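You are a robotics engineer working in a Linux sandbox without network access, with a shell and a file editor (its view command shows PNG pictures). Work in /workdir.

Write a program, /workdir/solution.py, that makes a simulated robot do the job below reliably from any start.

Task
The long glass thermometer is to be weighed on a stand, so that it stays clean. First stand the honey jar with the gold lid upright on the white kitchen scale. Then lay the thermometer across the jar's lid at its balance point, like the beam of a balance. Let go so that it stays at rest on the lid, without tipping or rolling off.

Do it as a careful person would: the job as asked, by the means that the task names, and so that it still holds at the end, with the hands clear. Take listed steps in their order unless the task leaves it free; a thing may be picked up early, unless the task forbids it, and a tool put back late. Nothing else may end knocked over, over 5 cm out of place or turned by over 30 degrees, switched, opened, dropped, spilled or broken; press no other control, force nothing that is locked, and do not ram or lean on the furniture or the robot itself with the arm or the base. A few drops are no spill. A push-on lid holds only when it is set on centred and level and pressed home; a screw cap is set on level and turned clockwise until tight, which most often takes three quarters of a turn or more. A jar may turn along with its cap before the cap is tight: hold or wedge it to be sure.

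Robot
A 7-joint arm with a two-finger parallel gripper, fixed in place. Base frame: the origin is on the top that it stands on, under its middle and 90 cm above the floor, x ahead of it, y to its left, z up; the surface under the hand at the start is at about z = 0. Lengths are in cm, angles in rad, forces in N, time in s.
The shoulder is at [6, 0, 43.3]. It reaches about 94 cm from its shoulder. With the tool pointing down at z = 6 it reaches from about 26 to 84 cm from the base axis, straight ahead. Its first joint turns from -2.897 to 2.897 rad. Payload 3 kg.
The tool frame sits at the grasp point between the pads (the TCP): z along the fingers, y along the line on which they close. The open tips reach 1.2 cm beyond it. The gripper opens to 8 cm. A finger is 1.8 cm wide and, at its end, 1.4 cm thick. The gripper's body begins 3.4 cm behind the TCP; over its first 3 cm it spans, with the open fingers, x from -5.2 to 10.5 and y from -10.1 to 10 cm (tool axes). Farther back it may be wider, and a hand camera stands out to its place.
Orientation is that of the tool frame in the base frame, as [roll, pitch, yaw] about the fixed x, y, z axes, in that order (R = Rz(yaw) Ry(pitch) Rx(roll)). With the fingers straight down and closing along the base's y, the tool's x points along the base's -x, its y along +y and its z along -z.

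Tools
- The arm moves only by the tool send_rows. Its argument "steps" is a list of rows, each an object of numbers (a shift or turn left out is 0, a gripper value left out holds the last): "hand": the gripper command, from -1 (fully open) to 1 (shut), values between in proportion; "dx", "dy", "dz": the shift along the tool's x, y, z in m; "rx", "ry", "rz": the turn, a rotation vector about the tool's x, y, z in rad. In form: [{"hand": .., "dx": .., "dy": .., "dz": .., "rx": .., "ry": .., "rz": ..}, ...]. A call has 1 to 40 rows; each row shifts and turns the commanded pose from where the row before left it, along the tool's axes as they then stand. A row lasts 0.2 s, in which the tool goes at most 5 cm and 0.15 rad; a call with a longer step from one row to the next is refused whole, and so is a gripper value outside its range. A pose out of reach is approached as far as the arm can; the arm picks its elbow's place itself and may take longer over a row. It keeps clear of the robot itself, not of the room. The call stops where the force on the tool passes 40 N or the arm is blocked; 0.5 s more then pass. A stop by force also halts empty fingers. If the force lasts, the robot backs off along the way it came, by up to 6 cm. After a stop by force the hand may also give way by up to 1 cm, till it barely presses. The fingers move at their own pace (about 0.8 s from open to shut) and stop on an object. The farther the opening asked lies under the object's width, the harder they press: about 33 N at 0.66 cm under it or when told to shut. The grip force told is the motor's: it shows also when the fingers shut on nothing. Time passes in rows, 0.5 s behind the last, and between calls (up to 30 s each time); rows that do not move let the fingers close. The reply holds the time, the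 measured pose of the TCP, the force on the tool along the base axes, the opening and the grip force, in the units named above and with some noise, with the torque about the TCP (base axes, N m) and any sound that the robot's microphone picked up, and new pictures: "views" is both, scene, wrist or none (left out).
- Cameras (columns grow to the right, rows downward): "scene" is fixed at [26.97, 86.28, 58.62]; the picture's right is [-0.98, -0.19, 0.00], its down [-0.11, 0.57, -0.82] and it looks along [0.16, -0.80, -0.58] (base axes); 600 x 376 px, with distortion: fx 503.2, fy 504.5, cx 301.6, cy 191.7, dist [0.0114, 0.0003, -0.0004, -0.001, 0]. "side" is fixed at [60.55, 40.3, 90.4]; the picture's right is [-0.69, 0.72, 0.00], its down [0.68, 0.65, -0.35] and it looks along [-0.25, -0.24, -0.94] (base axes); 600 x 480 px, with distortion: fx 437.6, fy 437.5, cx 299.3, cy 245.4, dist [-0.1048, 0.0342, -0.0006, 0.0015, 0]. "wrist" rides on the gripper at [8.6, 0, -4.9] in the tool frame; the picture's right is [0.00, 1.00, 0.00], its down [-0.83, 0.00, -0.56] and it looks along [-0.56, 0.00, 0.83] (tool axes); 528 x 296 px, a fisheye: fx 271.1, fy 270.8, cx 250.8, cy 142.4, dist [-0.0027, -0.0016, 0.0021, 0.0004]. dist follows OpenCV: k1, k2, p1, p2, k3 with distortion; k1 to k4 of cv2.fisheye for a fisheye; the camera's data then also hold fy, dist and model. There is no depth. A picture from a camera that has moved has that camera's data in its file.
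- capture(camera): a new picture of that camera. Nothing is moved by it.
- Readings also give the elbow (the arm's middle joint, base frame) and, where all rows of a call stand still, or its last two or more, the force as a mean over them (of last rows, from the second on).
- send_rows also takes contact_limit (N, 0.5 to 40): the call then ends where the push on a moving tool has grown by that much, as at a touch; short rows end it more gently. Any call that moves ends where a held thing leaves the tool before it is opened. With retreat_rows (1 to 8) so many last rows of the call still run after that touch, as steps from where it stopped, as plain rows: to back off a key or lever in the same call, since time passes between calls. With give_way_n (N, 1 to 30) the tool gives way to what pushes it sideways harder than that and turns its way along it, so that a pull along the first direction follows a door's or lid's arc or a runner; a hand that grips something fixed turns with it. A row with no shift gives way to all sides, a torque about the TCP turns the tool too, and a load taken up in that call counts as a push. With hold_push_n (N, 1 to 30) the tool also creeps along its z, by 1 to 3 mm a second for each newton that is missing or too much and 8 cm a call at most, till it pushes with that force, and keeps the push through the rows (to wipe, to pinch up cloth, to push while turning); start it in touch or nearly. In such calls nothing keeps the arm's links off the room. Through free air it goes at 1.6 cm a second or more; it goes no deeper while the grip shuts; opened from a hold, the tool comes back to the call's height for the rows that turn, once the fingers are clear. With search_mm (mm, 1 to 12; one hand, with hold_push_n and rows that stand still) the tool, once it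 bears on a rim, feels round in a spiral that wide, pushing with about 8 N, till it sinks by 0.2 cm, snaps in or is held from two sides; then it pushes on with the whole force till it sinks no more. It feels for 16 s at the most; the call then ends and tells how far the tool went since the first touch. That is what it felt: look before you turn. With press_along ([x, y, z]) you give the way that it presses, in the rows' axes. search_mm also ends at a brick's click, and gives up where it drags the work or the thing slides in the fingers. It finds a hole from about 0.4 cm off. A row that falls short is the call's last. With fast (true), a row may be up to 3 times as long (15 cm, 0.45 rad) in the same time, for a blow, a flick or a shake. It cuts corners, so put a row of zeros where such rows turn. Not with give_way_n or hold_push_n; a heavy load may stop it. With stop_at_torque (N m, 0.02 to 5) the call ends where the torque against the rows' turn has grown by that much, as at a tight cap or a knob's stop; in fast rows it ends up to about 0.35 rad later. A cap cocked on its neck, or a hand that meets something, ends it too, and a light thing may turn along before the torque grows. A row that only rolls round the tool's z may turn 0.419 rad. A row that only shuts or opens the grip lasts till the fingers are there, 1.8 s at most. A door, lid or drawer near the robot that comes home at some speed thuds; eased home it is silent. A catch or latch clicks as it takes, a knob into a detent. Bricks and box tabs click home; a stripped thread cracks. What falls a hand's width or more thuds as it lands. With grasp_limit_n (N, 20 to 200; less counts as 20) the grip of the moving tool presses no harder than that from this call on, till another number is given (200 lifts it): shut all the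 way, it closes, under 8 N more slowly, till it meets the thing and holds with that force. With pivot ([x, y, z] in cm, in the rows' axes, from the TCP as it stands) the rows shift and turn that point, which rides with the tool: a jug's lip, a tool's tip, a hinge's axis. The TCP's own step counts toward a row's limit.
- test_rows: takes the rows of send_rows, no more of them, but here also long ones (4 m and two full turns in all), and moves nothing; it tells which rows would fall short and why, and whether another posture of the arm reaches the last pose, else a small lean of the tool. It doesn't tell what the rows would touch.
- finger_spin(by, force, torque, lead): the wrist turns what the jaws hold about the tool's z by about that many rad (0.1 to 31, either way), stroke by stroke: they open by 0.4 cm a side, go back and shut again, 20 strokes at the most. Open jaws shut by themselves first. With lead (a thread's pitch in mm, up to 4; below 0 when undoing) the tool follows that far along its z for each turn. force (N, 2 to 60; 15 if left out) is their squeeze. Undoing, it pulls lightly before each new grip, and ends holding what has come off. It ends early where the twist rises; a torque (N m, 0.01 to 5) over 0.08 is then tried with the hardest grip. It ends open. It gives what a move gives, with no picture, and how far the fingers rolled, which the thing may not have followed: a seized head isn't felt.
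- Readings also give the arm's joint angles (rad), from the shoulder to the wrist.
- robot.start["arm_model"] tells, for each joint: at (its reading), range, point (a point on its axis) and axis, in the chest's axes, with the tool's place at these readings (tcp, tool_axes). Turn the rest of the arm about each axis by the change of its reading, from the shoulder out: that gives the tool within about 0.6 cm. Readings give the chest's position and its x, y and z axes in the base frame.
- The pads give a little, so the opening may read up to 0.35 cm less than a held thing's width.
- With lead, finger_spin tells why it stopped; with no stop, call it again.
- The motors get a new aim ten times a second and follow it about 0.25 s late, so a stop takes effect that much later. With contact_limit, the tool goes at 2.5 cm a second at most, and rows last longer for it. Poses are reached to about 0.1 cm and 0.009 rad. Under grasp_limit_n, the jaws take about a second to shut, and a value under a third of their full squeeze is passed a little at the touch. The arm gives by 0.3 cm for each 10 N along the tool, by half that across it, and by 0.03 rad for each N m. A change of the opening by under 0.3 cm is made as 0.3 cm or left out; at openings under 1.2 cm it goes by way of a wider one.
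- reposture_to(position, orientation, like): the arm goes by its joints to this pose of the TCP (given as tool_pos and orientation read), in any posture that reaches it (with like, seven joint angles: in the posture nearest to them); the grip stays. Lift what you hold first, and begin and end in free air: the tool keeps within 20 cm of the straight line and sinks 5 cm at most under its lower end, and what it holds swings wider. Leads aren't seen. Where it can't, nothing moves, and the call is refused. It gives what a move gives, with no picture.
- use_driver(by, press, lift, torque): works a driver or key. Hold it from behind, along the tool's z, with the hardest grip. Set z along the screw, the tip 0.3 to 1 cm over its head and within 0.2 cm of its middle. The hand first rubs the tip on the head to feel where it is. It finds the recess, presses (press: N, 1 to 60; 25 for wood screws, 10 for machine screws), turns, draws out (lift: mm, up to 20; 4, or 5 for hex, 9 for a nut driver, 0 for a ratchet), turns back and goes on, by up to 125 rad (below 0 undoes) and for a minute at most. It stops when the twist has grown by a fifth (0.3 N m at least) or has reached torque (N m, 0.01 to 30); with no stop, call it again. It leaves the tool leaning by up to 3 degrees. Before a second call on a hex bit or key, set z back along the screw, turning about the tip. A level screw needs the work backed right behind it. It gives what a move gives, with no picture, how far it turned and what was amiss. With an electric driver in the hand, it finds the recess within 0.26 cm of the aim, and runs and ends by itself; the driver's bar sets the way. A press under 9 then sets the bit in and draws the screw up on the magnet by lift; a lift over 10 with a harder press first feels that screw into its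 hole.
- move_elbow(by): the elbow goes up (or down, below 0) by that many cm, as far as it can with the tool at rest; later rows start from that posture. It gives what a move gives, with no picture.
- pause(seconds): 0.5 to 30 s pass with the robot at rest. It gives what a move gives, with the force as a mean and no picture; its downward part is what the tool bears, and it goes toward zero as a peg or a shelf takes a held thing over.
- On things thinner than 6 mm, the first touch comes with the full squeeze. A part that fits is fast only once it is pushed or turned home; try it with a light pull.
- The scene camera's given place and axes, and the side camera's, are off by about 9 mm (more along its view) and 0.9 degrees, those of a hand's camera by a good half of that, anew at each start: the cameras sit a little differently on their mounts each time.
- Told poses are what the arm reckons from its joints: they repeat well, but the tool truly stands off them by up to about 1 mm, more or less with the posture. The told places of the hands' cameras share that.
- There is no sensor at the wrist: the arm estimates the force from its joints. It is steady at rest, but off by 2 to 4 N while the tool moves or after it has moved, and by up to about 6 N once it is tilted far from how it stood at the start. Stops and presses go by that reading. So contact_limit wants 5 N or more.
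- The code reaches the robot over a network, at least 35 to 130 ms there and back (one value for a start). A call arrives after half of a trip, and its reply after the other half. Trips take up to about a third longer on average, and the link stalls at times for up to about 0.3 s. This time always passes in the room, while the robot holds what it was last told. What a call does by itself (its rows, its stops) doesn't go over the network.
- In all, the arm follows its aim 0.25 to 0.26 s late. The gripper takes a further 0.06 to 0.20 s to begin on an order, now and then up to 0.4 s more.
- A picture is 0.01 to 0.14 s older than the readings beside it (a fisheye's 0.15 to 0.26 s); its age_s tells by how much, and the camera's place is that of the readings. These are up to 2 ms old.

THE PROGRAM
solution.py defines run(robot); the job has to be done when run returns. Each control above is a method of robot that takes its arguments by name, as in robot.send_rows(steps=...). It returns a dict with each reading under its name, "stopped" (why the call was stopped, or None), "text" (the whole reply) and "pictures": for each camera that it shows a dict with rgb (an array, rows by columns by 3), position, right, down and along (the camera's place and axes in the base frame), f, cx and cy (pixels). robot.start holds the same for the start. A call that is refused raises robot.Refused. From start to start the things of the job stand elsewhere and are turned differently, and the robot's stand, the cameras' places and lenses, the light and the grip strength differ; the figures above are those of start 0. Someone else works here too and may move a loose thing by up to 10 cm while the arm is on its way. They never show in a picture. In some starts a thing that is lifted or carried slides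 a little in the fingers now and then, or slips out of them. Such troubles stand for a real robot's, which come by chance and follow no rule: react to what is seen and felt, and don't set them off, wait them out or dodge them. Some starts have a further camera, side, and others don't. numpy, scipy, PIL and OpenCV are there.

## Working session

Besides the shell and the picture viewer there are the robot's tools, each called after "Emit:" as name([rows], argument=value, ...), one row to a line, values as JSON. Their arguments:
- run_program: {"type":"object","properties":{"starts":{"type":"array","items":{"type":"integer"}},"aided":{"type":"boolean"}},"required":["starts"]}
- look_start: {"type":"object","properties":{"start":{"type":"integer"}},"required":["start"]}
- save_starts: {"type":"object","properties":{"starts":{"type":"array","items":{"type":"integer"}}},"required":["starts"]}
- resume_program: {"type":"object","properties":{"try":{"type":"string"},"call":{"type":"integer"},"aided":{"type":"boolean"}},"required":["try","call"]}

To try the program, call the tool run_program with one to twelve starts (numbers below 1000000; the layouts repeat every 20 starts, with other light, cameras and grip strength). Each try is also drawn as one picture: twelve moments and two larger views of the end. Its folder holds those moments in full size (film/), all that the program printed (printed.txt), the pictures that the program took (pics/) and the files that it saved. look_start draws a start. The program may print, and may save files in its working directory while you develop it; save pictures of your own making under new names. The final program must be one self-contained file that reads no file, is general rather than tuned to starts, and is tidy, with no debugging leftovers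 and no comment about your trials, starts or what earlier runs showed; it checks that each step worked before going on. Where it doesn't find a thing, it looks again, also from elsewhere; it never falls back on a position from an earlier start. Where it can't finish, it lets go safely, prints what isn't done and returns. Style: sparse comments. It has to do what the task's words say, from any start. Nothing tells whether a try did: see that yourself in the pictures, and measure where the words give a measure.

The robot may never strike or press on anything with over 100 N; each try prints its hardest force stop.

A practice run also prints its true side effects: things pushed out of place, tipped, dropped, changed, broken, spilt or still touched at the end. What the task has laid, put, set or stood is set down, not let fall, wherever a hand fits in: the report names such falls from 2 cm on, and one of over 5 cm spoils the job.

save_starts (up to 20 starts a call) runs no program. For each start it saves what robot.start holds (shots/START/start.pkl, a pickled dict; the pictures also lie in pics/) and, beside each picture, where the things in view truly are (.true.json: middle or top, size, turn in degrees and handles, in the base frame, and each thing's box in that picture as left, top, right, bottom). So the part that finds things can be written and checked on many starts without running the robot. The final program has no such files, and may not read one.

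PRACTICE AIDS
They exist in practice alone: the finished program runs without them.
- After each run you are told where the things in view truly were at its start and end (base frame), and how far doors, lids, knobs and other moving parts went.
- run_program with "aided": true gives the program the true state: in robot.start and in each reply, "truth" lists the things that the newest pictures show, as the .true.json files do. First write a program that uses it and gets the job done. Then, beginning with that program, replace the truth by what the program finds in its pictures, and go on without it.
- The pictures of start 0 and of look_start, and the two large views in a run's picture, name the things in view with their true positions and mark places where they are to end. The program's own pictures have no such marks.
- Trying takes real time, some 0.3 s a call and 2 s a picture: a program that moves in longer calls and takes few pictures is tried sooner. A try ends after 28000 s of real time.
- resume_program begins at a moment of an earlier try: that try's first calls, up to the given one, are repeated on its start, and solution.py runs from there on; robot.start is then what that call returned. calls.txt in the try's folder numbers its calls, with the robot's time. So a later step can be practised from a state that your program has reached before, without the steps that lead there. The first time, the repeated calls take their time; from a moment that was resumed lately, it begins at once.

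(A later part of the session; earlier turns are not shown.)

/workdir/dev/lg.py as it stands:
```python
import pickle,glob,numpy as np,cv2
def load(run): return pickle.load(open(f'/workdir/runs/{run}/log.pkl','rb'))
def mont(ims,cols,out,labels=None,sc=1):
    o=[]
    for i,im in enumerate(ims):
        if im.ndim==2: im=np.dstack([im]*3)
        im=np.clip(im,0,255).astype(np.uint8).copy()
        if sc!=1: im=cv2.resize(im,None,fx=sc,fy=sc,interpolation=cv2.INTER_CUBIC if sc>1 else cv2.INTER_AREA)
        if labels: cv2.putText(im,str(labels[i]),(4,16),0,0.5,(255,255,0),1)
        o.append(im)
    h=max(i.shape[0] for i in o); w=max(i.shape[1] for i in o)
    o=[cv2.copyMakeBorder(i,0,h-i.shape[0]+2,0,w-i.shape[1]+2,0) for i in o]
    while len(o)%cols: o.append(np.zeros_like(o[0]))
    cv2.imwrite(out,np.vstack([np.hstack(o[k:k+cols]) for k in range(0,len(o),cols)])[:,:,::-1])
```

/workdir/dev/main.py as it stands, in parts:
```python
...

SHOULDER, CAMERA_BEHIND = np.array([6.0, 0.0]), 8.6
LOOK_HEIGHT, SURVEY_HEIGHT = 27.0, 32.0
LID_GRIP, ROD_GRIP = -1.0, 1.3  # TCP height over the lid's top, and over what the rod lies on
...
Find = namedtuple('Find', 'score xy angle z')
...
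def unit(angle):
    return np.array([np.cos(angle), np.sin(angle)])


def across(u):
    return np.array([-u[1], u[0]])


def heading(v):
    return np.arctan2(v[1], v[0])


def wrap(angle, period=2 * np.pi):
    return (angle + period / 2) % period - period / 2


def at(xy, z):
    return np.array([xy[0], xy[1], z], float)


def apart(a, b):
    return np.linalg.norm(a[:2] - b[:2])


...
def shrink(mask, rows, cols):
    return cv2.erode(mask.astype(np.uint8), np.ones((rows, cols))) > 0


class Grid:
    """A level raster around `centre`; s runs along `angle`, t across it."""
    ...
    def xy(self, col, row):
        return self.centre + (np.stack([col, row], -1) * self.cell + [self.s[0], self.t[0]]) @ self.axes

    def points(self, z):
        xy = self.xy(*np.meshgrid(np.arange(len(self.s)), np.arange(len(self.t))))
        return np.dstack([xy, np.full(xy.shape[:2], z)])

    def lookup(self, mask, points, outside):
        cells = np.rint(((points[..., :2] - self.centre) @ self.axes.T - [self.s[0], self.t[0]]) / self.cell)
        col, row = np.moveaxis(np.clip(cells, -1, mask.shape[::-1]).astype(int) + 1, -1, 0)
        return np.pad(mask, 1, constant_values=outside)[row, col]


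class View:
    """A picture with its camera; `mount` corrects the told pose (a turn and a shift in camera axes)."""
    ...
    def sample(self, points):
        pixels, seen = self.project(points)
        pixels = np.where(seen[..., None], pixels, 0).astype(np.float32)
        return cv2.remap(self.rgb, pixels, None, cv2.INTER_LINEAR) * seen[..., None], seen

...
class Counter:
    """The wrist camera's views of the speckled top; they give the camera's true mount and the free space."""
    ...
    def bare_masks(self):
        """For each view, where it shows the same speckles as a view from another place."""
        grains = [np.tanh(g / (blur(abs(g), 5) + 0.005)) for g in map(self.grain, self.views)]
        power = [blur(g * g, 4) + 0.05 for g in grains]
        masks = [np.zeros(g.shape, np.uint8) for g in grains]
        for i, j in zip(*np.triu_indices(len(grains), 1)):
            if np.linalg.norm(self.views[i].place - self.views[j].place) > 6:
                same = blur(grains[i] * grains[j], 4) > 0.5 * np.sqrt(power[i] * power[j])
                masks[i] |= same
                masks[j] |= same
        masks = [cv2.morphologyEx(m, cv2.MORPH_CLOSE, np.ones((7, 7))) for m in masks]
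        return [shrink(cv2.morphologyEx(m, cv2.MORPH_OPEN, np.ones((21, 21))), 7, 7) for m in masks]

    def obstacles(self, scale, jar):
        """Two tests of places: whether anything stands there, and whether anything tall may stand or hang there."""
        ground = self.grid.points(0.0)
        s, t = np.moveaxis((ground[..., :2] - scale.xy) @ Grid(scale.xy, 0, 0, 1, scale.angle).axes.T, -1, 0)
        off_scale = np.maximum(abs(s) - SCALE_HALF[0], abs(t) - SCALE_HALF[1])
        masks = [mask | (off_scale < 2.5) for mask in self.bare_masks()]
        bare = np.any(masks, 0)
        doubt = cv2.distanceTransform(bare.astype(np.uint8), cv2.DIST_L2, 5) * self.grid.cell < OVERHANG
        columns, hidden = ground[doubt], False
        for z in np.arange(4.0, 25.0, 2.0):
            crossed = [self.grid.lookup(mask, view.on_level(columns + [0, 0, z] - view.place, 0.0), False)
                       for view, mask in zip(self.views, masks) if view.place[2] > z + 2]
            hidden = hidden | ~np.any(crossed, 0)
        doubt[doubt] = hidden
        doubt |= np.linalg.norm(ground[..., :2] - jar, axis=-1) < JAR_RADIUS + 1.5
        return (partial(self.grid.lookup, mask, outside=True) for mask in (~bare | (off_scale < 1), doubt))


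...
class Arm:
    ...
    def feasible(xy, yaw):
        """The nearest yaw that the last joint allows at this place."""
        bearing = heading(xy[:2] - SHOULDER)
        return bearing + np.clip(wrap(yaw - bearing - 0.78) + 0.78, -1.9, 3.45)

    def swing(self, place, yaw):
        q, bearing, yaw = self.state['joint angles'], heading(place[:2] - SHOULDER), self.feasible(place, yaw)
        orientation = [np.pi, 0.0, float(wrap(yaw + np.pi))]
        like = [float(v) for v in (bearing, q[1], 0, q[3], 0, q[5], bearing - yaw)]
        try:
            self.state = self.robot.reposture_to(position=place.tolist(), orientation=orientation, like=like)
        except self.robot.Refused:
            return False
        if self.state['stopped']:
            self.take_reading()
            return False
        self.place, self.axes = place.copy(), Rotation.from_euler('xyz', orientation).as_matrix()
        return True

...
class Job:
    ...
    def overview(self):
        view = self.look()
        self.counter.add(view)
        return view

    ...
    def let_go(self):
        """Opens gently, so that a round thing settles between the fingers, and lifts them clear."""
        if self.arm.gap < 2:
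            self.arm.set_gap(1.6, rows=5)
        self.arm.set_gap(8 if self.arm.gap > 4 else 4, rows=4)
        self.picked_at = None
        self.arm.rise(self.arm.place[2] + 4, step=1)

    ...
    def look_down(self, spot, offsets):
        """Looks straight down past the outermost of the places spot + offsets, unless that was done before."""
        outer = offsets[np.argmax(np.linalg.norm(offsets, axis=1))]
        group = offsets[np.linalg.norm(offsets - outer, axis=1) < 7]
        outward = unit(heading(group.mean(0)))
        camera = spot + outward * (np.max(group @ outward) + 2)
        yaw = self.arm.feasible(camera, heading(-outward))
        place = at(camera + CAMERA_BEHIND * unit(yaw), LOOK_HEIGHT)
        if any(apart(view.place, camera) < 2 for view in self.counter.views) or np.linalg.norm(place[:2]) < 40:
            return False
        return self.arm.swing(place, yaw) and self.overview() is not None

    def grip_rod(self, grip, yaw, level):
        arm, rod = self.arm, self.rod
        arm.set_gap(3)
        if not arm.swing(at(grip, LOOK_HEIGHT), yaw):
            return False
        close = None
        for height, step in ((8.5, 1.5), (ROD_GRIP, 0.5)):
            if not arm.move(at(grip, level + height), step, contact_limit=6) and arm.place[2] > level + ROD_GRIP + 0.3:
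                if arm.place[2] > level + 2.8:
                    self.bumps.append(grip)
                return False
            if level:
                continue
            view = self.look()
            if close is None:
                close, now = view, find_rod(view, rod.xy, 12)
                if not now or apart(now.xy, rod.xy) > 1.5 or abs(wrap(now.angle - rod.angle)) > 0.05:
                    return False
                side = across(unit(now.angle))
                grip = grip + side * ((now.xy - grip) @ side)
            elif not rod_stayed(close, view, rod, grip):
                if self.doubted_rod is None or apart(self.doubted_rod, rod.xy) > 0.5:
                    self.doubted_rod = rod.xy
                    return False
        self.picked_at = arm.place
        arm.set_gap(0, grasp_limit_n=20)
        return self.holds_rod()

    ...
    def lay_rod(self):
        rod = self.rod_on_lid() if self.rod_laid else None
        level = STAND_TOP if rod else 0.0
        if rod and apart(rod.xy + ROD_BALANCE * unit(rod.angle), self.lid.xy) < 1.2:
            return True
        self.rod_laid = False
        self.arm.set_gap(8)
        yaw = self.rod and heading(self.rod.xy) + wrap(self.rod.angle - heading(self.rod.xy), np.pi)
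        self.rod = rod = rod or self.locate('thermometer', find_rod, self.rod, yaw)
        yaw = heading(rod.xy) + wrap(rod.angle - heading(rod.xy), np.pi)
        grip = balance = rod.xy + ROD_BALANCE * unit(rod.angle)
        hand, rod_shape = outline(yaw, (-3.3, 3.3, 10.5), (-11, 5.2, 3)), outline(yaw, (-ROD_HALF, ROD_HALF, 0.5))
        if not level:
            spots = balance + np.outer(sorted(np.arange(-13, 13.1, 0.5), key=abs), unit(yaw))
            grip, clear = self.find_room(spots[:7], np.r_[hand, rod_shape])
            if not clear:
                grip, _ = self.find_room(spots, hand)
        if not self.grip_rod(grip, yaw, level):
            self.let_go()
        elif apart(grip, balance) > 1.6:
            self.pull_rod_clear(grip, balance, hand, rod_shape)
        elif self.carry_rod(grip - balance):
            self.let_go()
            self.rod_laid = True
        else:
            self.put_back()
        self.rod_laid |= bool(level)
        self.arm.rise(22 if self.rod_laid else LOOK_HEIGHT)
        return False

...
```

Emit:
run_program(starts=[9,15])

```text
start 9: the program ran to its end; ended at 183 s after 87 calls; force stops 0; side effects: none; picture: runs/010_start9/film.png
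truly, at the start (base frame, cm): honey jar middle [54.9, 40.2, 4.8], turned -142.0 degrees; kitchen scale pan top [33.1, 23.5, 1.8], turned -135.0 degrees; lab thermometer middle [60.0, 18.7, 0.6], turned -130.0 degrees; lid middle [54.9, 40.2, 9.3], turned -142.0 degrees; stock pot lid middle [38.5, -27.2, 27.9], turned -127.0 degrees; stock pot middle [38.5, -27.2, 16.1], turned -127.0 degrees; induction plate plug middle [74.3, -27.6, 22.0], turned -135.0 degrees; induction plate middle [37.1, -25.8, 3.3], turned -135.0 degrees; induction plate cord middle [69.0, -27.2, 5.4]; kettle lid middle [77.8, 8.8, 21.5], turned to -0.0 degrees (shut 0.0, open 82.0); kettle middle [75.1, 8.2, 11.4], turned -165.0 degrees; induction plate heat dial middle [19.0, -19.0, 3.7], turned to 210.0 degrees (shut 210.0, open 0.0); kettle switch middle [70.2, 16.9, 3.8], turned to 0.0 degrees (shut 0.0, open 14.0); kettle base middle [78.1, 9.0, 1.2], turned -165.0 degrees
truly, at the end (base frame, cm): honey jar middle [33.3, 23.5, 6.6], turned -142.0 degrees; kitchen scale pan top [33.1, 23.5, 1.8], turned -135.0 degrees; lab thermometer middle [34.0, 24.1, 12.3], turned -131.0 degrees; lid middle [33.3, 23.5, 11.1], turned -142.0 degrees; kitchen scale middle [31.8, 24.8, 0.9], turned -135.0 degrees; kitchen scale tare button middle [21.8, 26.9, 1.9], slid to -0.0 (shut 0.0, open 0.2); kettle lid middle [77.8, 8.8, 21.5], turned to -0.0 degrees (shut 0.0, open 82.0); kettle switch middle [70.2, 16.9, 3.8], turned to 0.0 degrees (shut 0.0, open 14.0); stock pot lid middle [38.5, -27.2, 27.9], turned -127.0 degrees; kettle middle [75.1, 8.2, 11.4], turned -165.0 degrees
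truly, parts that move: kettle lid turns from 0 (shut) to 82 (open) degrees: -0 at the start, -0 to -0 on the way, -0 at the end; induction plate heat dial turns from 210 (shut) to 0 (open) degrees: 210 at the start, 210 to 210 on the way, 210 at the end; kettle switch turns from 0 (shut) to 14 (open) degrees: 0 at the start, 0 to 0 on the way, 0 at the end; kitchen scale tare button slides from 0 (shut) to 2 (open) mm: -0 at the start, -0 to -0 on the way, -0 at the end; narrow top drawer slides from 0 (shut) to 420 (open) mm: 0 at the start, 0 to 0 on the way, 0 at the end; narrow middle drawer slides from 0 (shut) to 420 (open) mm: 0 at the start, 0 to 0 on the way, 0 at the end
  61.6 find_room(arr arr) -> [58.48, 17.08] False
  61.6 find_room(arr arr) -> [53.6, 11.38] True
  84.5 rod_stayed(. <0.72 59.91,18.75 229d z0.55> [53.62, 11.36]) -> False
  84.5 grip_rod([53.6, 11.38] 0.86 0.00) -> False
  92.6 find_room(arr arr) -> [58.45, 17.03] False
  92.6 find_room(arr arr) -> [53.27, 10.94] True
 114.7 rod_stayed(. <0.72 59.88,18.71 230d z0.55> [53.27, 10.94]) -> False
 126.5 pull_rod_clear([53.27, 10.94] [59.42, 18.17] arr arr) -> None
 131.7 find_room(arr arr) -> [57.27, 20.26] True
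 182.6 rod_on_lid() -> <0.53 33.88,23.97 229d z12.35>
Done: the jar stands on the scale and the thermometer rests on its lid.
clock 182.6 views 10

start 15: the program ran to its end; ended at 213 s after 93 calls; force stops 0; side effects: none; picture: runs/010_start15/film.png
truly, at the start (base frame, cm): honey jar middle [50.1, 45.0, 4.8], turned -37.0 degrees; kitchen scale pan top [33.1, 23.5, 1.8], turned -135.0 degrees; lab thermometer middle [57.8, 20.4, 0.6], turned -135.0 degrees; lid middle [50.1, 45.0, 9.3], turned -37.0 degrees; kitchen scale tare button middle [21.8, 26.9, 1.9], slid to -0.0 (shut 0.0, open 0.2)
truly, at the end (base frame, cm): honey jar middle [33.3, 23.4, 6.6], turned -37.0 degrees; kitchen scale pan top [33.1, 23.5, 1.8], turned -135.0 degrees; lab thermometer middle [34.0, 23.9, 12.3], turned -136.0 degrees; lid middle [33.3, 23.4, 11.1], turned -37.0 degrees; kitchen scale middle [31.8, 24.8, 0.9], turned -135.0 degrees; kitchen scale tare button middle [21.8, 26.9, 1.9], slid to -0.0 (shut 0.0, open 0.2); kettle lid middle [77.8, 8.8, 21.5], turned to -0.0 degrees (shut 0.0, open 82.0); kettle switch middle [70.2, 16.9, 3.8], turned to 0.0 degrees (shut 0.0, open 14.0); stock pot lid middle [38.5, -27.2, 27.9], turned -127.0 degrees; kettle middle [75.1, 8.2, 11.4], turned -165.0 degrees
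truly, parts that move: kitchen scale tare button slides from 0 (shut) to 2 (open) mm: -0 at the start, -0 to -0 on the way, -0 at the end; kettle switch turns from 0 (shut) to 14 (open) degrees: 0 at the start, 0 to 0 on the way, 0 at the end; kettle lid turns from 0 (shut) to 82 (open) degrees: -0 at the start, -0 to -0 on the way, -0 at the end; narrow top drawer slides from 0 (shut) to 420 (open) mm: 0 at the start, 0 to 0 on the way, 0 at the end
  65.4 find_room(arr arr) -> [56.3, 18.79] False
  71.1 find_room(arr arr) -> [53.46, 15.97] False
  92.8 rod_stayed(. <0.78 57.86,20.34 225d z0.55> [53.47, 15.96]) -> False
  92.8 grip_rod([53.46, 15.97] 0.78 0.00) -> False
 108.7 find_room(arr arr) -> [62.43, 16.95] False
 116.3 find_room(arr arr) -> [54.18, 8.93] False
 151.4 pull_rod_clear([54.18, 8.93] [63.5, 17.99] arr arr) -> None
 156.9 find_room(arr arr) -> [59.54, 18.03] True
 213.2 rod_on_lid() -> <0.55 33.99,23.76 224d z12.35>
Done: the jar stands on the scale and the thermometer rests on its lid.
clock 213.2 views 13
```

View /workdir/runs/010_start9/film.png

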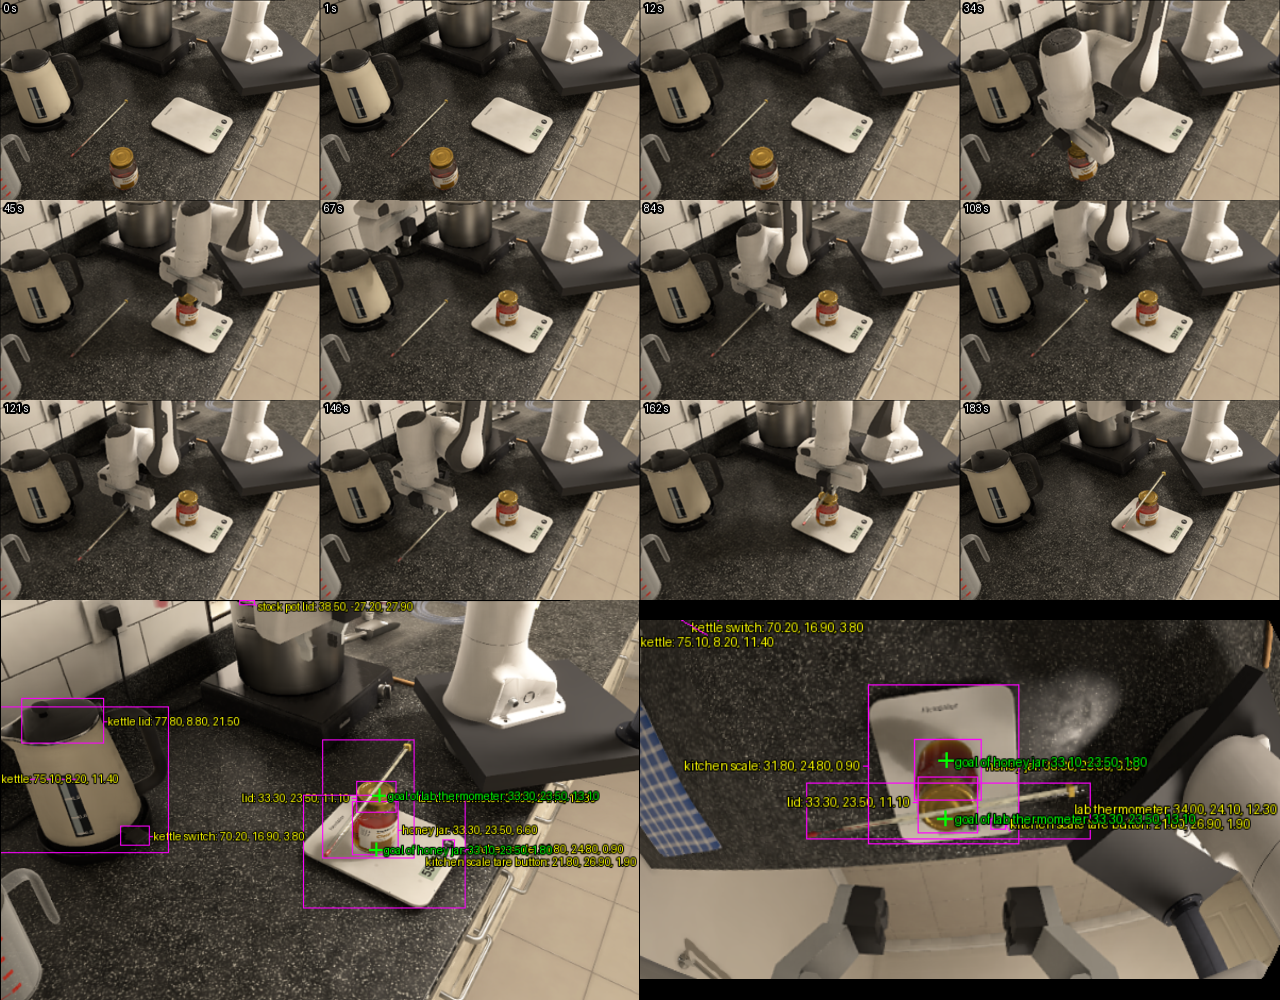

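```bash
cd /workdir && cut -c1-230 runs/010_start9/trace.txt | sed -n 1,200p | grep -v set_gap | awk 'NR<=62'
```

```text
   0.0 find_scale([39.05, 8.26, 0.0] 45) -> <0.65 31.34,22.20 136d z1.80>
   0.0 spot(.) -> <0.65 31.34,22.20 136d z1.80>
   0.0 find_lid([39.05, 8.26, 0.0] 45) -> <0.93 54.91,39.67 0d z11.84>
   0.0 spot(.) -> <0.93 54.91,39.67 0d z11.84>
   0.0 find_rod([39.05, 8.26, 0.0] 45) -> <0.65 59.84,16.09 230d z0.55>
   0.0 spot(.) -> <0.65 59.84,16.09 230d z0.55>
   8.5 swing([44.11, 23.54, 32.0] 0.49) -> True p[44.08, 23.58, 32.05] F[0.2, -1.7, -1.6] gap 8.0 q[0.4, -0.1, 0.1, 2.5, 0.0, 0.7, 0.0] 
  12.1 swing([44.11, 23.54, 32.0] 1.89) -> True p[44.08, 23.57, 31.97] F[1.3, 1.1, -2.0] gap 8.0 q[0.5, -0.1, 0.0, 2.5, 0.0, 0.7, -1.3] 
  15.9 swing([44.11, 23.54, 32.0] 3.29) -> True p[44.08, 23.55, 31.97] F[-0.3, 0.1, -1.6] gap 8.0 q[0.6, -0.1, -0.1, 2.5, -0.0, 0.7, -2.7] 
  16.9 find_scale([31.34, 22.2] 14) -> None
  16.9 find_scale([31.34, 22.2] 14) -> <0.69 32.16,24.71 135d z1.80>
  16.9 find_scale([31.34, 22.2] 14) -> <0.77 32.08,24.78 135d z1.80>
  16.9 display_side(<0.77 32.08,24.78 135d z1.80>) -> 0.00
  16.9 display_side(<0.77 32.08,24.78 135d z1.80>) -> 0.09
  16.9 display_side(<0.77 32.08,24.78 135d z1.80>) -> 0.08
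  22.1 swing([54.91, 39.67, 23.0] 0.63) -> True p[54.9, 39.67, 23.01] F[0.6, -0.7, -0.9] gap 8.0 q[0.7, 0.5, -0.0, 1.9, 0.0, 0.7, 0.1] 
  23.0 find_lid([54.91, 39.67] 14) -> <0.97 54.83,40.25 0d z10.12>
  25.1 move([54.83, 40.25, 13.0]) -> True p[54.76, 40.26, 12.96] F[1.2, -1.4, -1.0] gap 8.0 q[0.7, 0.7, 0.0, 1.9, -0.0, 0.6, 0.1] 
  26.0 find_lid([54.83, 40.25] 12 10.00) -> <1.00 54.83,40.25 0d z10.09>
  28.2 move([54.83, 40.25, 9.0]) -> True p[54.82, 40.25, 8.93] F[-0.6, -0.9, 0.2] gap 8.0 q[0.7, 0.8, 0.0, 1.8, -0.0, 0.5, 0.1] 
  29.2 find_lid([54.83, 40.25] 12 10.00) -> <0.73 54.86,40.27 0d z10.04>
  30.5 grip_jar() -> True
  31.5 move([54.83, 40.25, 10.2]) -> True p[54.79, 40.18, 10.19] F[0.8, 0.3, -5.8] gap 5.85 q[0.7, 0.8, 0.0, 1.8, -0.0, 0.5, 0.1] 
  32.4 find_lid([54.83, 40.25, 10.2] 2 11.20) -> <0.74 54.78,40.26 0d z11.20>
  32.4 holds_jar(.) -> True
  34.2 move([54.83, 40.25, 13.2]) -> True p[54.79, 40.22, 13.17] F[0.9, -1.7, -6.0] gap 5.85 q[0.7, 0.7, 0.0, 1.9, -0.0, 0.6, 0.1] 
  35.1 find_lid([54.83, 40.25, 13.2] 2 14.20) -> <0.74 54.80,40.31 0d z14.24>
  35.1 holds_jar(.) -> True
  39.5 move([33.36, 23.5, 13.2]) -> True p[33.32, 23.59, 13.15] F[0.6, 0.6, -7.2] gap 5.85 q[0.7, 0.3, 0.0, 2.8, -0.0, 0.1, 0.1] 
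  40.5 find_scale([32.08, 24.78] 13) -> <0.54 31.91,24.95 136d z1.80>
  43.2 move([33.36, 23.5, 9.0] 0.30) -> False p[33.28, 23.54, 10.79] F[1.3, -1.8, -5.3] gap 5.83 q[0.7, 0.4, -0.0, 2.8, -0.0, 0.0, 0.1] stopped in row 10: the force on the tool changed by as much as was ask
  44.1 move([33.36, 23.5, 9.0] 0.30) -> False p[33.28, 23.54, 10.81] F[1.7, -0.9, -6.7] gap 5.83 q[0.7, 0.4, -0.0, 2.8, -0.0, 0.0, 0.1] stopped in row 2: the force on the tool changed by as much as was aske
  44.1 touch_down(9.00) -> True p[33.28, 23.54, 10.81] F[1.7, -0.9, -6.7] gap 5.83 q[0.7, 0.4, -0.0, 2.8, -0.0, 0.0, 0.1] stopped in row 2: the force on the tool changed by as much as was aske
  45.1 find_scale([31.91, 24.95] 13) -> <0.52 31.91,24.95 136d z1.80>
  45.1 carry_jar() -> True
  48.1 move([33.28, 23.54, 14.81] 1) -> True p[33.31, 23.54, 14.75] F[1.1, -1.1, -1.0] gap 8.0 q[0.7, 0.2, 0.0, 2.8, -0.0, 0.1, 0.1] 
  49.5 move([33.28, 23.54, 22.0] 3.00) -> True p[33.3, 23.56, 22.01] F[-0.5, -0.1, -0.7] gap 8.0 q[0.7, -0.1, 0.0, 2.9, 0.0, 0.4, 0.1] 
  50.4 find_lid([33.28, 23.54] 13 11.80) -> <0.83 33.39,23.64 0d z11.66>
  50.4 find_scale([31.91, 24.95] 13) -> <0.55 31.80,24.85 135d z1.80>
  50.4 jar_on_pan(.) -> True
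  50.4 stand_jar() -> True
  53.8 swing([53.15, 8.0, 27.0] 0.88) -> True p[53.14, 7.95, 26.93] F[0.9, -1.0, -1.7] gap 8.0 q[0.2, 0.1, -0.0, 2.5, 0.0, 0.6, -0.7] 
  54.7 find_rod([59.84, 16.09] 14) -> <0.72 59.91,18.75 229d z0.55>
  54.7 locate(. . <0.65 59.84,16.09 230d z0.55> 0.88) -> <0.72 59.91,18.75 229d z0.55>
  60.7 swing([61.67, 14.61, 27.0] 2.48) -> True p[61.71, 14.64, 27.02] F[0.7, -0.3, -1.7] gap 8.0 q[0.2, 0.3, 0.0, 2.1, -0.0, 0.7, -2.2] 
  61.6 look_down([58.48, 17.08] arr) -> True
  61.6 look_down([58.48, 17.08] arr) -> False
  61.6 find_room(arr arr) -> [58.48, 17.08] False
  61.6 find_room(arr arr) -> [53.6, 11.38] True
  69.9 swing([53.6, 11.38, 27.0] 0.86) -> True p[53.64, 11.35, 27.05] F[1.6, -0.4, -1.6] gap 3.02 q[0.3, 0.1, -0.1, 2.4, 0.0, 0.6, -0.6] 
  77.9 move([53.6, 11.38, 8.5] 1.50) -> True p[53.62, 11.4, 8.57] F[0.2, -0.9, -1.1] gap 3.02 q[0.2, 0.6, 0.0, 2.4, -0.0, 0.2, -0.6] 
  78.8 find_rod([59.91, 18.75] 12) -> <0.51 59.91,18.75 230d z0.55>
  83.5 move([53.62, 11.36, 1.3] 0.50) -> True p[53.58, 11.41, 1.32] F[0.4, -2.4, -0.6] gap 3.02 q[0.2, 0.8, 0.0, 2.3, -0.0, 0.1, -0.6] 
  84.5 rod_stayed(. <0.72 59.91,18.75 229d z0.55> [53.62, 11.36]) -> False
  84.5 grip_rod([53.6, 11.38] 0.86 0.00) -> False
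  87.3 move([53.62, 11.36, 5.3] 1) -> True p[53.59, 11.38, 5.38] F[1.0, -1.4, 0.2] gap 4.03 q[0.2, 0.7, 0.0, 2.3, -0.0, 0.1, -0.6] 
  89.5 move([53.62, 11.36, 27.0] 3.00) -> True p[53.59, 11.35, 27.04] F[-0.7, 0.6, -3.3] gap 4.03 q[0.2, 0.1, 0.0, 2.4, -0.0, 0.6, -0.6] 
  89.5 lay_rod() -> False
  91.6 swing([53.08, 10.77, 27.0] 0.86) -> True p[53.03, 10.81, 26.99] F[1.4, -1.4, -1.2] gap 8.0 q[0.2, 0.1, 0.0, 2.5, -0.0, 0.6, -0.6] 
  92.6 find_rod([59.91, 18.75] 14) -> <0.72 59.88,18.71 230d z0.55>
  92.6 locate(. . <0.72 59.91,18.75 229d z0.55> 0.86) -> <0.72 59.88,18.71 230d z0.55>
  92.6 look_down([58.45, 17.03] arr) -> False
```

```bash
cd /workdir/dev && cat > st.py <<'EOF'
from main import *
from lg import mont
import pickle,sys
def state(run,n=None):
    d=pickle.load(open(f'/workdir/runs/{run}/state.pkl','rb'))
    c=Counter(d['centre']); c.mount=d['mount']
    for v in d['views'][:n]:
        w=View.__new__(View); w.__dict__.update(v); w.rgb=w.rgb.astype(np.float32); c.views.append(w)
    return c,Find(*d['scale']),Find(*d['lid'])
def draw(c,scale,lid,rod,which=(-1,),shift=(0,0)):
    A=Grid((62,17),22,22,0.1); P=A.points(0.)
    taken,doubt=c.obstacles(scale,lid.xy); B=c.bare_masks()
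    px=lambda p:tuple(((np.array(p[:2])-A.xy(0,0))/0.1).astype(int))
    out=[]
    for k in which:
        rgb,_=c.views[k].sample(P); rgb=rgb*1.6; rgb[...,1]+=50*c.grid.lookup(B[k],P,False); rgb=np.clip(rgb,0,255).astype(np.uint8)
        cv2.circle(rgb,px(c.views[k].place),4,(255,255,0),-1); out.append(rgb)
    im=np.dstack([doubt(P)*160,taken(P)*120,0*P[...,0]]).astype(np.uint8)
    r=np.array(rod[:2]); u=unit(np.radians(rod[2])); g=r+0.7*u; sh=np.array(shift)
    cv2.line(im,px(r-15*u),px(r+15*u),(255,255,255),2)
    cv2.polylines(im,[np.array([px(g+a*u+b*across(u)) for a,b in((3.3,10.2),(3.3,-10.2),(-3.3,-10.2),(-3.3,10.2))])],True,(255,255,255),1)
    cv2.circle(im,px((78.1,9)+sh),90,(0,200,255),1); cv2.line(im,px((70,7)+sh),px((64.5,5.4)+sh),(0,200,255),3); cv2.circle(im,px((70.2,16.9)+sh),10,(0,200,255),1)
    return out+[im]
if __name__=='__main__':
    ims=draw(*state('010_start9',7),(60,18.7,-130),(5,6))+draw(*state('010_start15',7),(57.8,20.4,-135),(5,6))
    mont(ims,3,'a.png')
EOF
python st.py
```

```text
(no output)
```

View /workdir/dev/a.png

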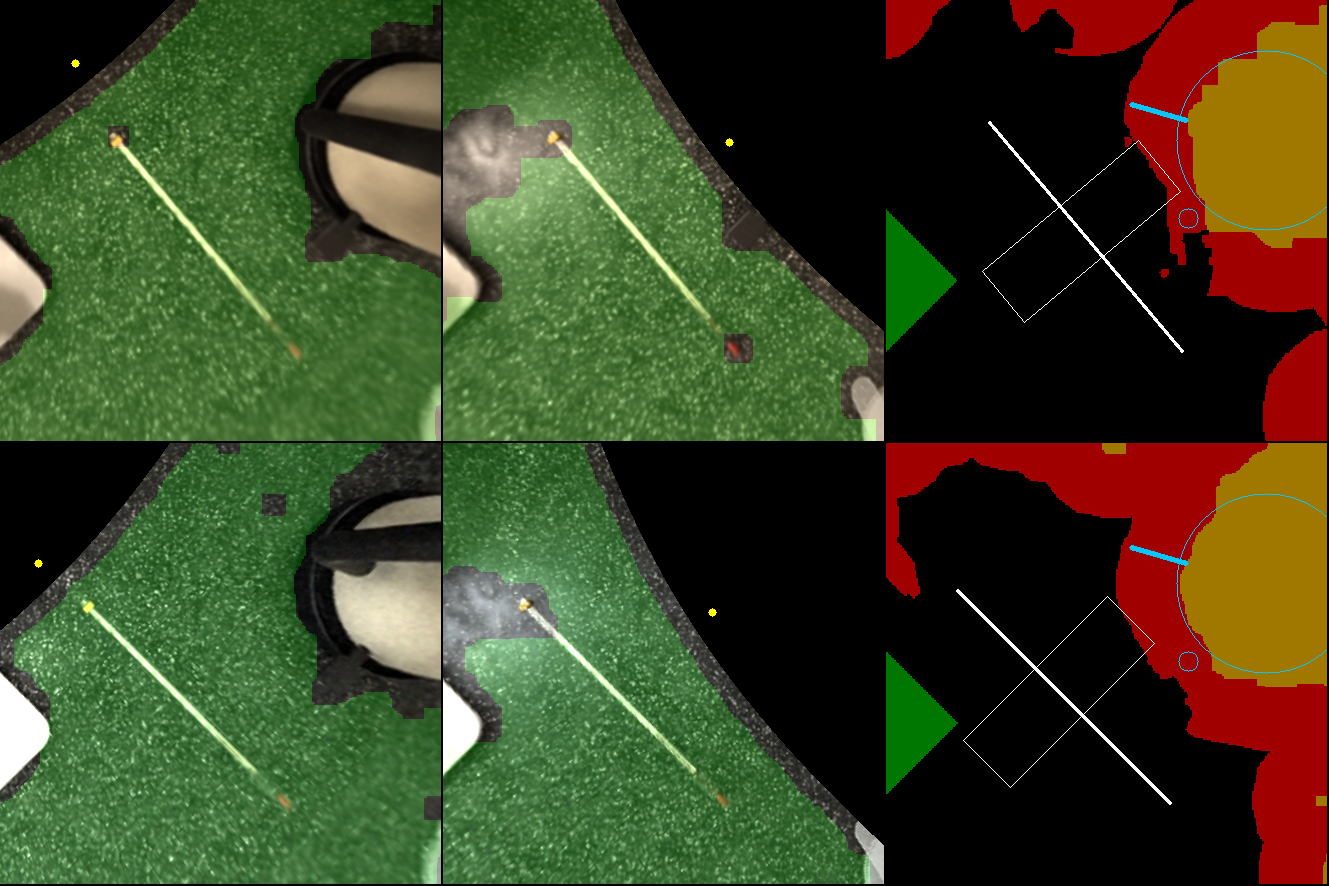

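```bash
cd /workdir/dev && python - <<'EOF'
s=open('main.py').read()
def rep(a,b):
    global s
    assert s.count(a)==1,(s.count(a),a)
    s=s.replace(a,b)
rep("SHOULDER, CAMERA_BEHIND = np.array([6.0, 0.0]), 8.6\n","SHOULDER = np.array([6.0, 0.0])\nLEAN, LEAN_BEHIND = -0.35, 6.4  # at this pitch the wrist camera sees straight down, so far behind the TCP\n")
rep("    def swing(self, place, yaw):","    def swing(self, place, yaw, pitch=0.0):")
rep("orientation = [np.pi, 0.0, float(wrap(yaw + np.pi))]","orientation = [np.pi, pitch, float(wrap(yaw + np.pi))]")
rep("""        camera = spot + outward * (np.max(group @ outward) + 2)
        yaw = self.arm.feasible(camera, heading(-outward))
        place = at(camera + CAMERA_BEHIND * unit(yaw), LOOK_HEIGHT)
        if any(apart(view.place, camera) < 2 for view in self.counter.views) or np.linalg.norm(place[:2]) < 40:
            return False
        return self.arm.swing(place, yaw) and self.overview() is not None
""","""        camera = spot + group.mean(0) + outward * 0.5
        yaw = self.arm.feasible(camera, heading(-outward))
        place = at(camera + LEAN_BEHIND * unit(yaw), LOOK_HEIGHT)
        if any(apart(view.place, camera) < 1.5 for view in self.counter.views) or np.linalg.norm(place[:2]) < 40:
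            return False
        return self.arm.swing(place, yaw, LEAN) and self.overview() is not None
""")
rep("Looks straight down past the outermost of","Looks straight down on the outermost of")
rep("""        masks = [cv2.morphologyEx(m, cv2.MORPH_CLOSE, np.ones((7, 7))) for m in masks]
        return [shrink(cv2.morphologyEx(m, cv2.MORPH_OPEN, np.ones((21, 21))), 7, 7) for m in masks]
""","""        for step, size in ((cv2.MORPH_CLOSE, 9), (cv2.MORPH_OPEN, 21), (cv2.MORPH_ERODE, 7)):
            masks = [cv2.morphologyEx(m, step, cv2.getStructuringElement(cv2.MORPH_ELLIPSE, (size, size))) for m in masks]
        return [m > 0 for m in masks]
""")
rep("np.arange(4.0, 25.0, 2.0)","np.arange(5.0, 24.0, 2.0)")
rep("def grip_rod(self, grip, yaw, level):","def grip_rod(self, grip, yaw, level, watch):")
rep("""            if level:
                continue
""","""            if not watch:
                continue
""")
rep("""        if not self.grip_rod(grip, yaw, level):
            self.let_go()
        elif apart(grip, balance) > 1.6:
""","""        balanced = apart(grip, balance) < 1.6
        if not self.grip_rod(grip, yaw, level, watch=balanced and not level):
            self.let_go()
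        elif not balanced:
""")
open('main.py','w').write(s)
EOF
cat main.py trace.py > ../solution.py
```

```text
(no output)
```

Emit:
run_program(starts=[8,15,6,1])

```text
start 8: the program ran to its end; ended at 249 s after 117 calls; force stops 0; side effects: none; picture: runs/011_start8/film.png
truly, at the start (base frame, cm): honey jar middle [48.6, 41.4, 4.8], turned -70.0 degrees; kitchen scale pan top [33.1, 23.5, 1.8], turned -135.0 degrees; lab thermometer middle [61.1, 21.2, 0.6], turned -133.0 degrees; lid middle [48.6, 41.4, 9.3], turned -70.0 degrees; kitchen scale tare button middle [21.8, 26.9, 1.9], slid to -0.0 (shut 0.0, open 0.2); kitchen scale middle [31.8, 24.7, 0.9], turned -135.0 degrees
truly, at the end (base frame, cm): honey jar middle [33.5, 23.9, 6.6], turned -68.0 degrees; lab thermometer middle [33.8, 24.3, 12.3], turned -133.0 degrees; lid middle [33.5, 23.9, 11.1], turned -68.0 degrees; kitchen scale middle [31.8, 24.7, 0.9], turned -135.0 degrees; kitchen scale tare button middle [21.8, 26.9, 1.9], slid to -0.0 (shut 0.0, open 0.2); kettle lid middle [77.8, 8.8, 21.5], turned to -0.0 degrees (shut 0.0, open 82.0); kettle switch middle [70.2, 16.8, 3.8], turned to 0.0 degrees (shut 0.0, open 14.0); stock pot lid middle [38.5, -27.2, 27.9], turned -127.0 degrees; kettle middle [75.1, 8.1, 11.4], turned -165.0 degrees
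truly, parts that move: kitchen scale tare button slides from 0 (shut) to 2 (open) mm: -0 at the start, -0 to -0 on the way, -0 at the end; kettle switch turns from 0 (shut) to 14 (open) degrees: 0 at the start, 0 to 0 on the way, 0 at the end; kettle lid turns from 0 (shut) to 82 (open) degrees: -0 at the start, -0 to -0 on the way, -0 at the end; narrow top drawer slides from 0 (shut) to 420 (open) mm: 0 at the start, 0 to 0 on the way, 0 at the end
  35.8 carry_jar() -> False
  44.1 put_back() -> None
  56.2 stand_jar() -> False
  75.7 carry_jar() -> False
  91.9 put_back() -> None
 107.9 stand_jar() -> False
 127.5 find_room(arr arr) -> [59.67, 19.61] False
 127.5 find_room(arr arr) -> [58.65, 18.51] True
 161.4 pull_rod_clear([58.65, 18.51] [60.68, 20.71] arr arr) -> None
 167.1 find_room(arr arr) -> [59.15, 23.27] True
 184.8 grip_rod([59.15, 23.27] 0.82 0.00) -> False
 194.2 find_room(arr arr) -> [50.99, 23.81] True
 248.9 rod_on_lid() -> <0.56 33.69,24.11 227d z12.35>
Done: the jar stands on the scale and the thermometer rests on its lid.
clock 248.9 views 17

start 15: the program ran to its end; ended at 117 s after 58 calls; force stops 0; side effects: none; picture: runs/011_start15/film.png
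truly, at the start (base frame, cm): honey jar middle [50.1, 45.0, 4.8], turned -37.0 degrees; kitchen scale pan top [33.1, 23.5, 1.8], turned -135.0 degrees; lab thermometer middle [57.8, 20.4, 0.6], turned -135.0 degrees; lid middle [50.1, 45.0, 9.3], turned -37.0 degrees; kitchen scale tare button middle [21.8, 26.9, 1.9], slid to -0.0 (shut 0.0, open 0.2)
truly, at the end (base frame, cm): honey jar middle [33.3, 23.4, 6.6], turned -37.0 degrees; kitchen scale pan top [33.1, 23.5, 1.8], turned -135.0 degrees; lab thermometer middle [33.8, 24.1, 12.3], turned -135.0 degrees; lid middle [33.3, 23.4, 11.1], turned -37.0 degrees; kitchen scale middle [31.8, 24.8, 0.9], turned -135.0 degrees; kitchen scale tare button middle [21.8, 26.9, 1.9], slid to -0.0 (shut 0.0, open 0.2); kettle lid middle [77.8, 8.8, 21.5], turned to -0.0 degrees (shut 0.0, open 82.0); kettle switch middle [70.2, 16.9, 3.8], turned to 0.0 degrees (shut 0.0, open 14.0); stock pot lid middle [38.5, -27.2, 27.9], turned -127.0 degrees; kettle middle [75.1, 8.2, 11.4], turned -165.0 degrees
truly, parts that move: kitchen scale tare button slides from 0 (shut) to 2 (open) mm: -0 at the start, -0 to -0 on the way, -0 at the end; kettle switch turns from 0 (shut) to 14 (open) degrees: 0 at the start, 0 to 0 on the way, 0 at the end; kettle lid turns from 0 (shut) to 82 (open) degrees: -0 at the start, -0 to -0 on the way, -0 at the end; narrow top drawer slides from 0 (shut) to 420 (open) mm: 0 at the start, 0 to 0 on the way, 0 at the end
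  64.3 find_room(arr arr) -> [56.33, 18.76] True
 117.3 rod_on_lid() -> <0.52 33.78,23.95 224d z12.35>
Done: the jar stands on the scale and the thermometer rests on its lid.
clock 117.3 views 8

start 6: the program ran to its end; ended at 111 s after 56 calls; force stops 0; side effects: none; picture: runs/011_start6/film.png
truly, at the start (base frame, cm): honey jar middle [54.4, 38.3, 4.8], turned -54.0 degrees; kitchen scale pan top [33.1, 23.5, 1.8], turned -135.0 degrees; lab thermometer middle [52.6, 27.3, 0.6], turned 143.0 degrees; lid middle [54.4, 38.3, 9.3], turned -54.0 degrees; kitchen scale tare button middle [21.8, 26.9, 1.9], slid to -0.0 (shut 0.0, open 0.2); kitchen scale middle [31.8, 24.8, 0.9], turned -135.0 degrees
truly, at the end (base frame, cm): honey jar middle [33.0, 23.0, 6.6], turned -54.0 degrees; kitchen scale pan top [33.1, 23.5, 1.8], turned -135.0 degrees; lab thermometer middle [33.6, 22.5, 12.3], turned 143.0 degrees; lid middle [33.0, 23.0, 11.1], turned -54.0 degrees; kitchen scale middle [31.8, 24.8, 0.9], turned -135.0 degrees; kitchen scale tare button middle [21.8, 26.9, 1.9], slid to -0.0 (shut 0.0, open 0.2); kettle lid middle [77.8, 8.8, 21.5], turned to -0.0 degrees (shut 0.0, open 82.0); kettle switch middle [70.2, 16.9, 3.8], turned to 0.0 degrees (shut 0.0, open 14.0); kettle middle [75.1, 8.2, 11.4], turned -165.0 degrees; stock pot lid middle [38.5, -27.2, 27.9], turned -127.0 degrees
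truly, parts that move: kitchen scale tare button slides from 0 (shut) to 2 (open) mm: -0 at the start, -0 to -0 on the way, -0 at the end; kettle switch turns from 0 (shut) to 14 (open) degrees: 0 at the start, 0 to 0 on the way, 0 at the end; kettle lid turns from 0 (shut) to 82 (open) degrees: -0 at the start, -0 to -0 on the way, -0 at the end; narrow top drawer slides from 0 (shut) to 420 (open) mm: 0 at the start, 0 to 0 on the way, 0 at the end; induction plate heat dial turns from 210 (shut) to 0 (open) degrees: 210 at the start, 210 to 210 on the way, 210 at the end
  56.8 find_room(arr arr) -> [51.99, 27.65] True
 110.8 rod_on_lid() -> <0.59 33.33,22.51 143d z12.35>
Done: the jar stands on the scale and the thermometer rests on its lid.
clock 110.8 views 7

start 1: the program ran to its end; ended at 122 s after 58 calls; force stops 0; side effects: none; picture: runs/011_start1/film.png
truly, at the start (base frame, cm): honey jar middle [51.7, 38.3, 4.8], turned -93.0 degrees; kitchen scale pan top [33.1, 23.5, 1.8], turned -135.0 degrees; lab thermometer middle [54.3, 15.8, 0.6], turned 23.0 degrees; lid middle [51.7, 38.3, 9.3], turned -93.0 degrees; kettle lid middle [77.8, 8.8, 21.5], turned to -0.0 degrees (shut 0.0, open 82.0); stock pot lid middle [38.5, -27.2, 27.9], turned -127.0 degrees; kettle middle [75.1, 8.2, 11.4], turned -165.0 degrees; kettle switch middle [70.2, 16.9, 3.8], turned to 0.0 degrees (shut 0.0, open 14.0); kitchen scale middle [31.8, 24.8, 0.9], turned -135.0 degrees; stock pot middle [38.5, -27.2, 16.1], turned -127.0 degrees; induction plate middle [37.1, -25.8, 3.3], turned -135.0 degrees; kettle base middle [78.1, 9.0, 1.2], turned -165.0 degrees; induction plate plug middle [74.3, -27.6, 22.0], turned -135.0 degrees;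 kitchen scale tare button middle [21.8, 26.9, 1.9], slid to -0.0 (shut 0.0, open 0.2)
truly, at the end (base frame, cm): honey jar middle [33.0, 23.4, 6.6], turned -92.0 degrees; kitchen scale pan top [33.1, 23.5, 1.8], turned -135.0 degrees; lab thermometer middle [32.4, 22.9, 12.3], turned 23.0 degrees; lid middle [33.0, 23.4, 11.1], turned -92.0 degrees; kitchen scale middle [31.8, 24.8, 0.9], turned -135.0 degrees; kitchen scale tare button middle [21.8, 26.9, 1.9], slid to -0.0 (shut 0.0, open 0.2); kettle lid middle [77.8, 8.8, 21.5], turned to -0.0 degrees (shut 0.0, open 82.0); kettle switch middle [70.2, 16.9, 3.8], turned to 0.0 degrees (shut 0.0, open 14.0); stock pot lid middle [38.5, -27.2, 27.9], turned -127.0 degrees; kettle middle [75.1, 8.2, 11.4], turned -165.0 degrees
truly, parts that move: kettle lid turns from 0 (shut) to 82 (open) degrees: -0 at the start, -0 to -0 on the way, -0 at the end; kettle switch turns from 0 (shut) to 14 (open) degrees: 0 at the start, 0 to 0 on the way, 0 at the end; kitchen scale tare button slides from 0 (shut) to 2 (open) mm: -0 at the start, -0 to -0 on the way, -0 at the end; narrow top drawer slides from 0 (shut) to 420 (open) mm: 0 at the start, 0 to 0 on the way, 0 at the end
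  65.5 find_room(arr arr) -> [55.01, 16.08] True
 121.9 rod_on_lid() -> <0.61 32.49,22.81 24d z12.35>
Done: the jar stands on the scale and the thermometer rests on its lid.
clock 121.9 views 8
```

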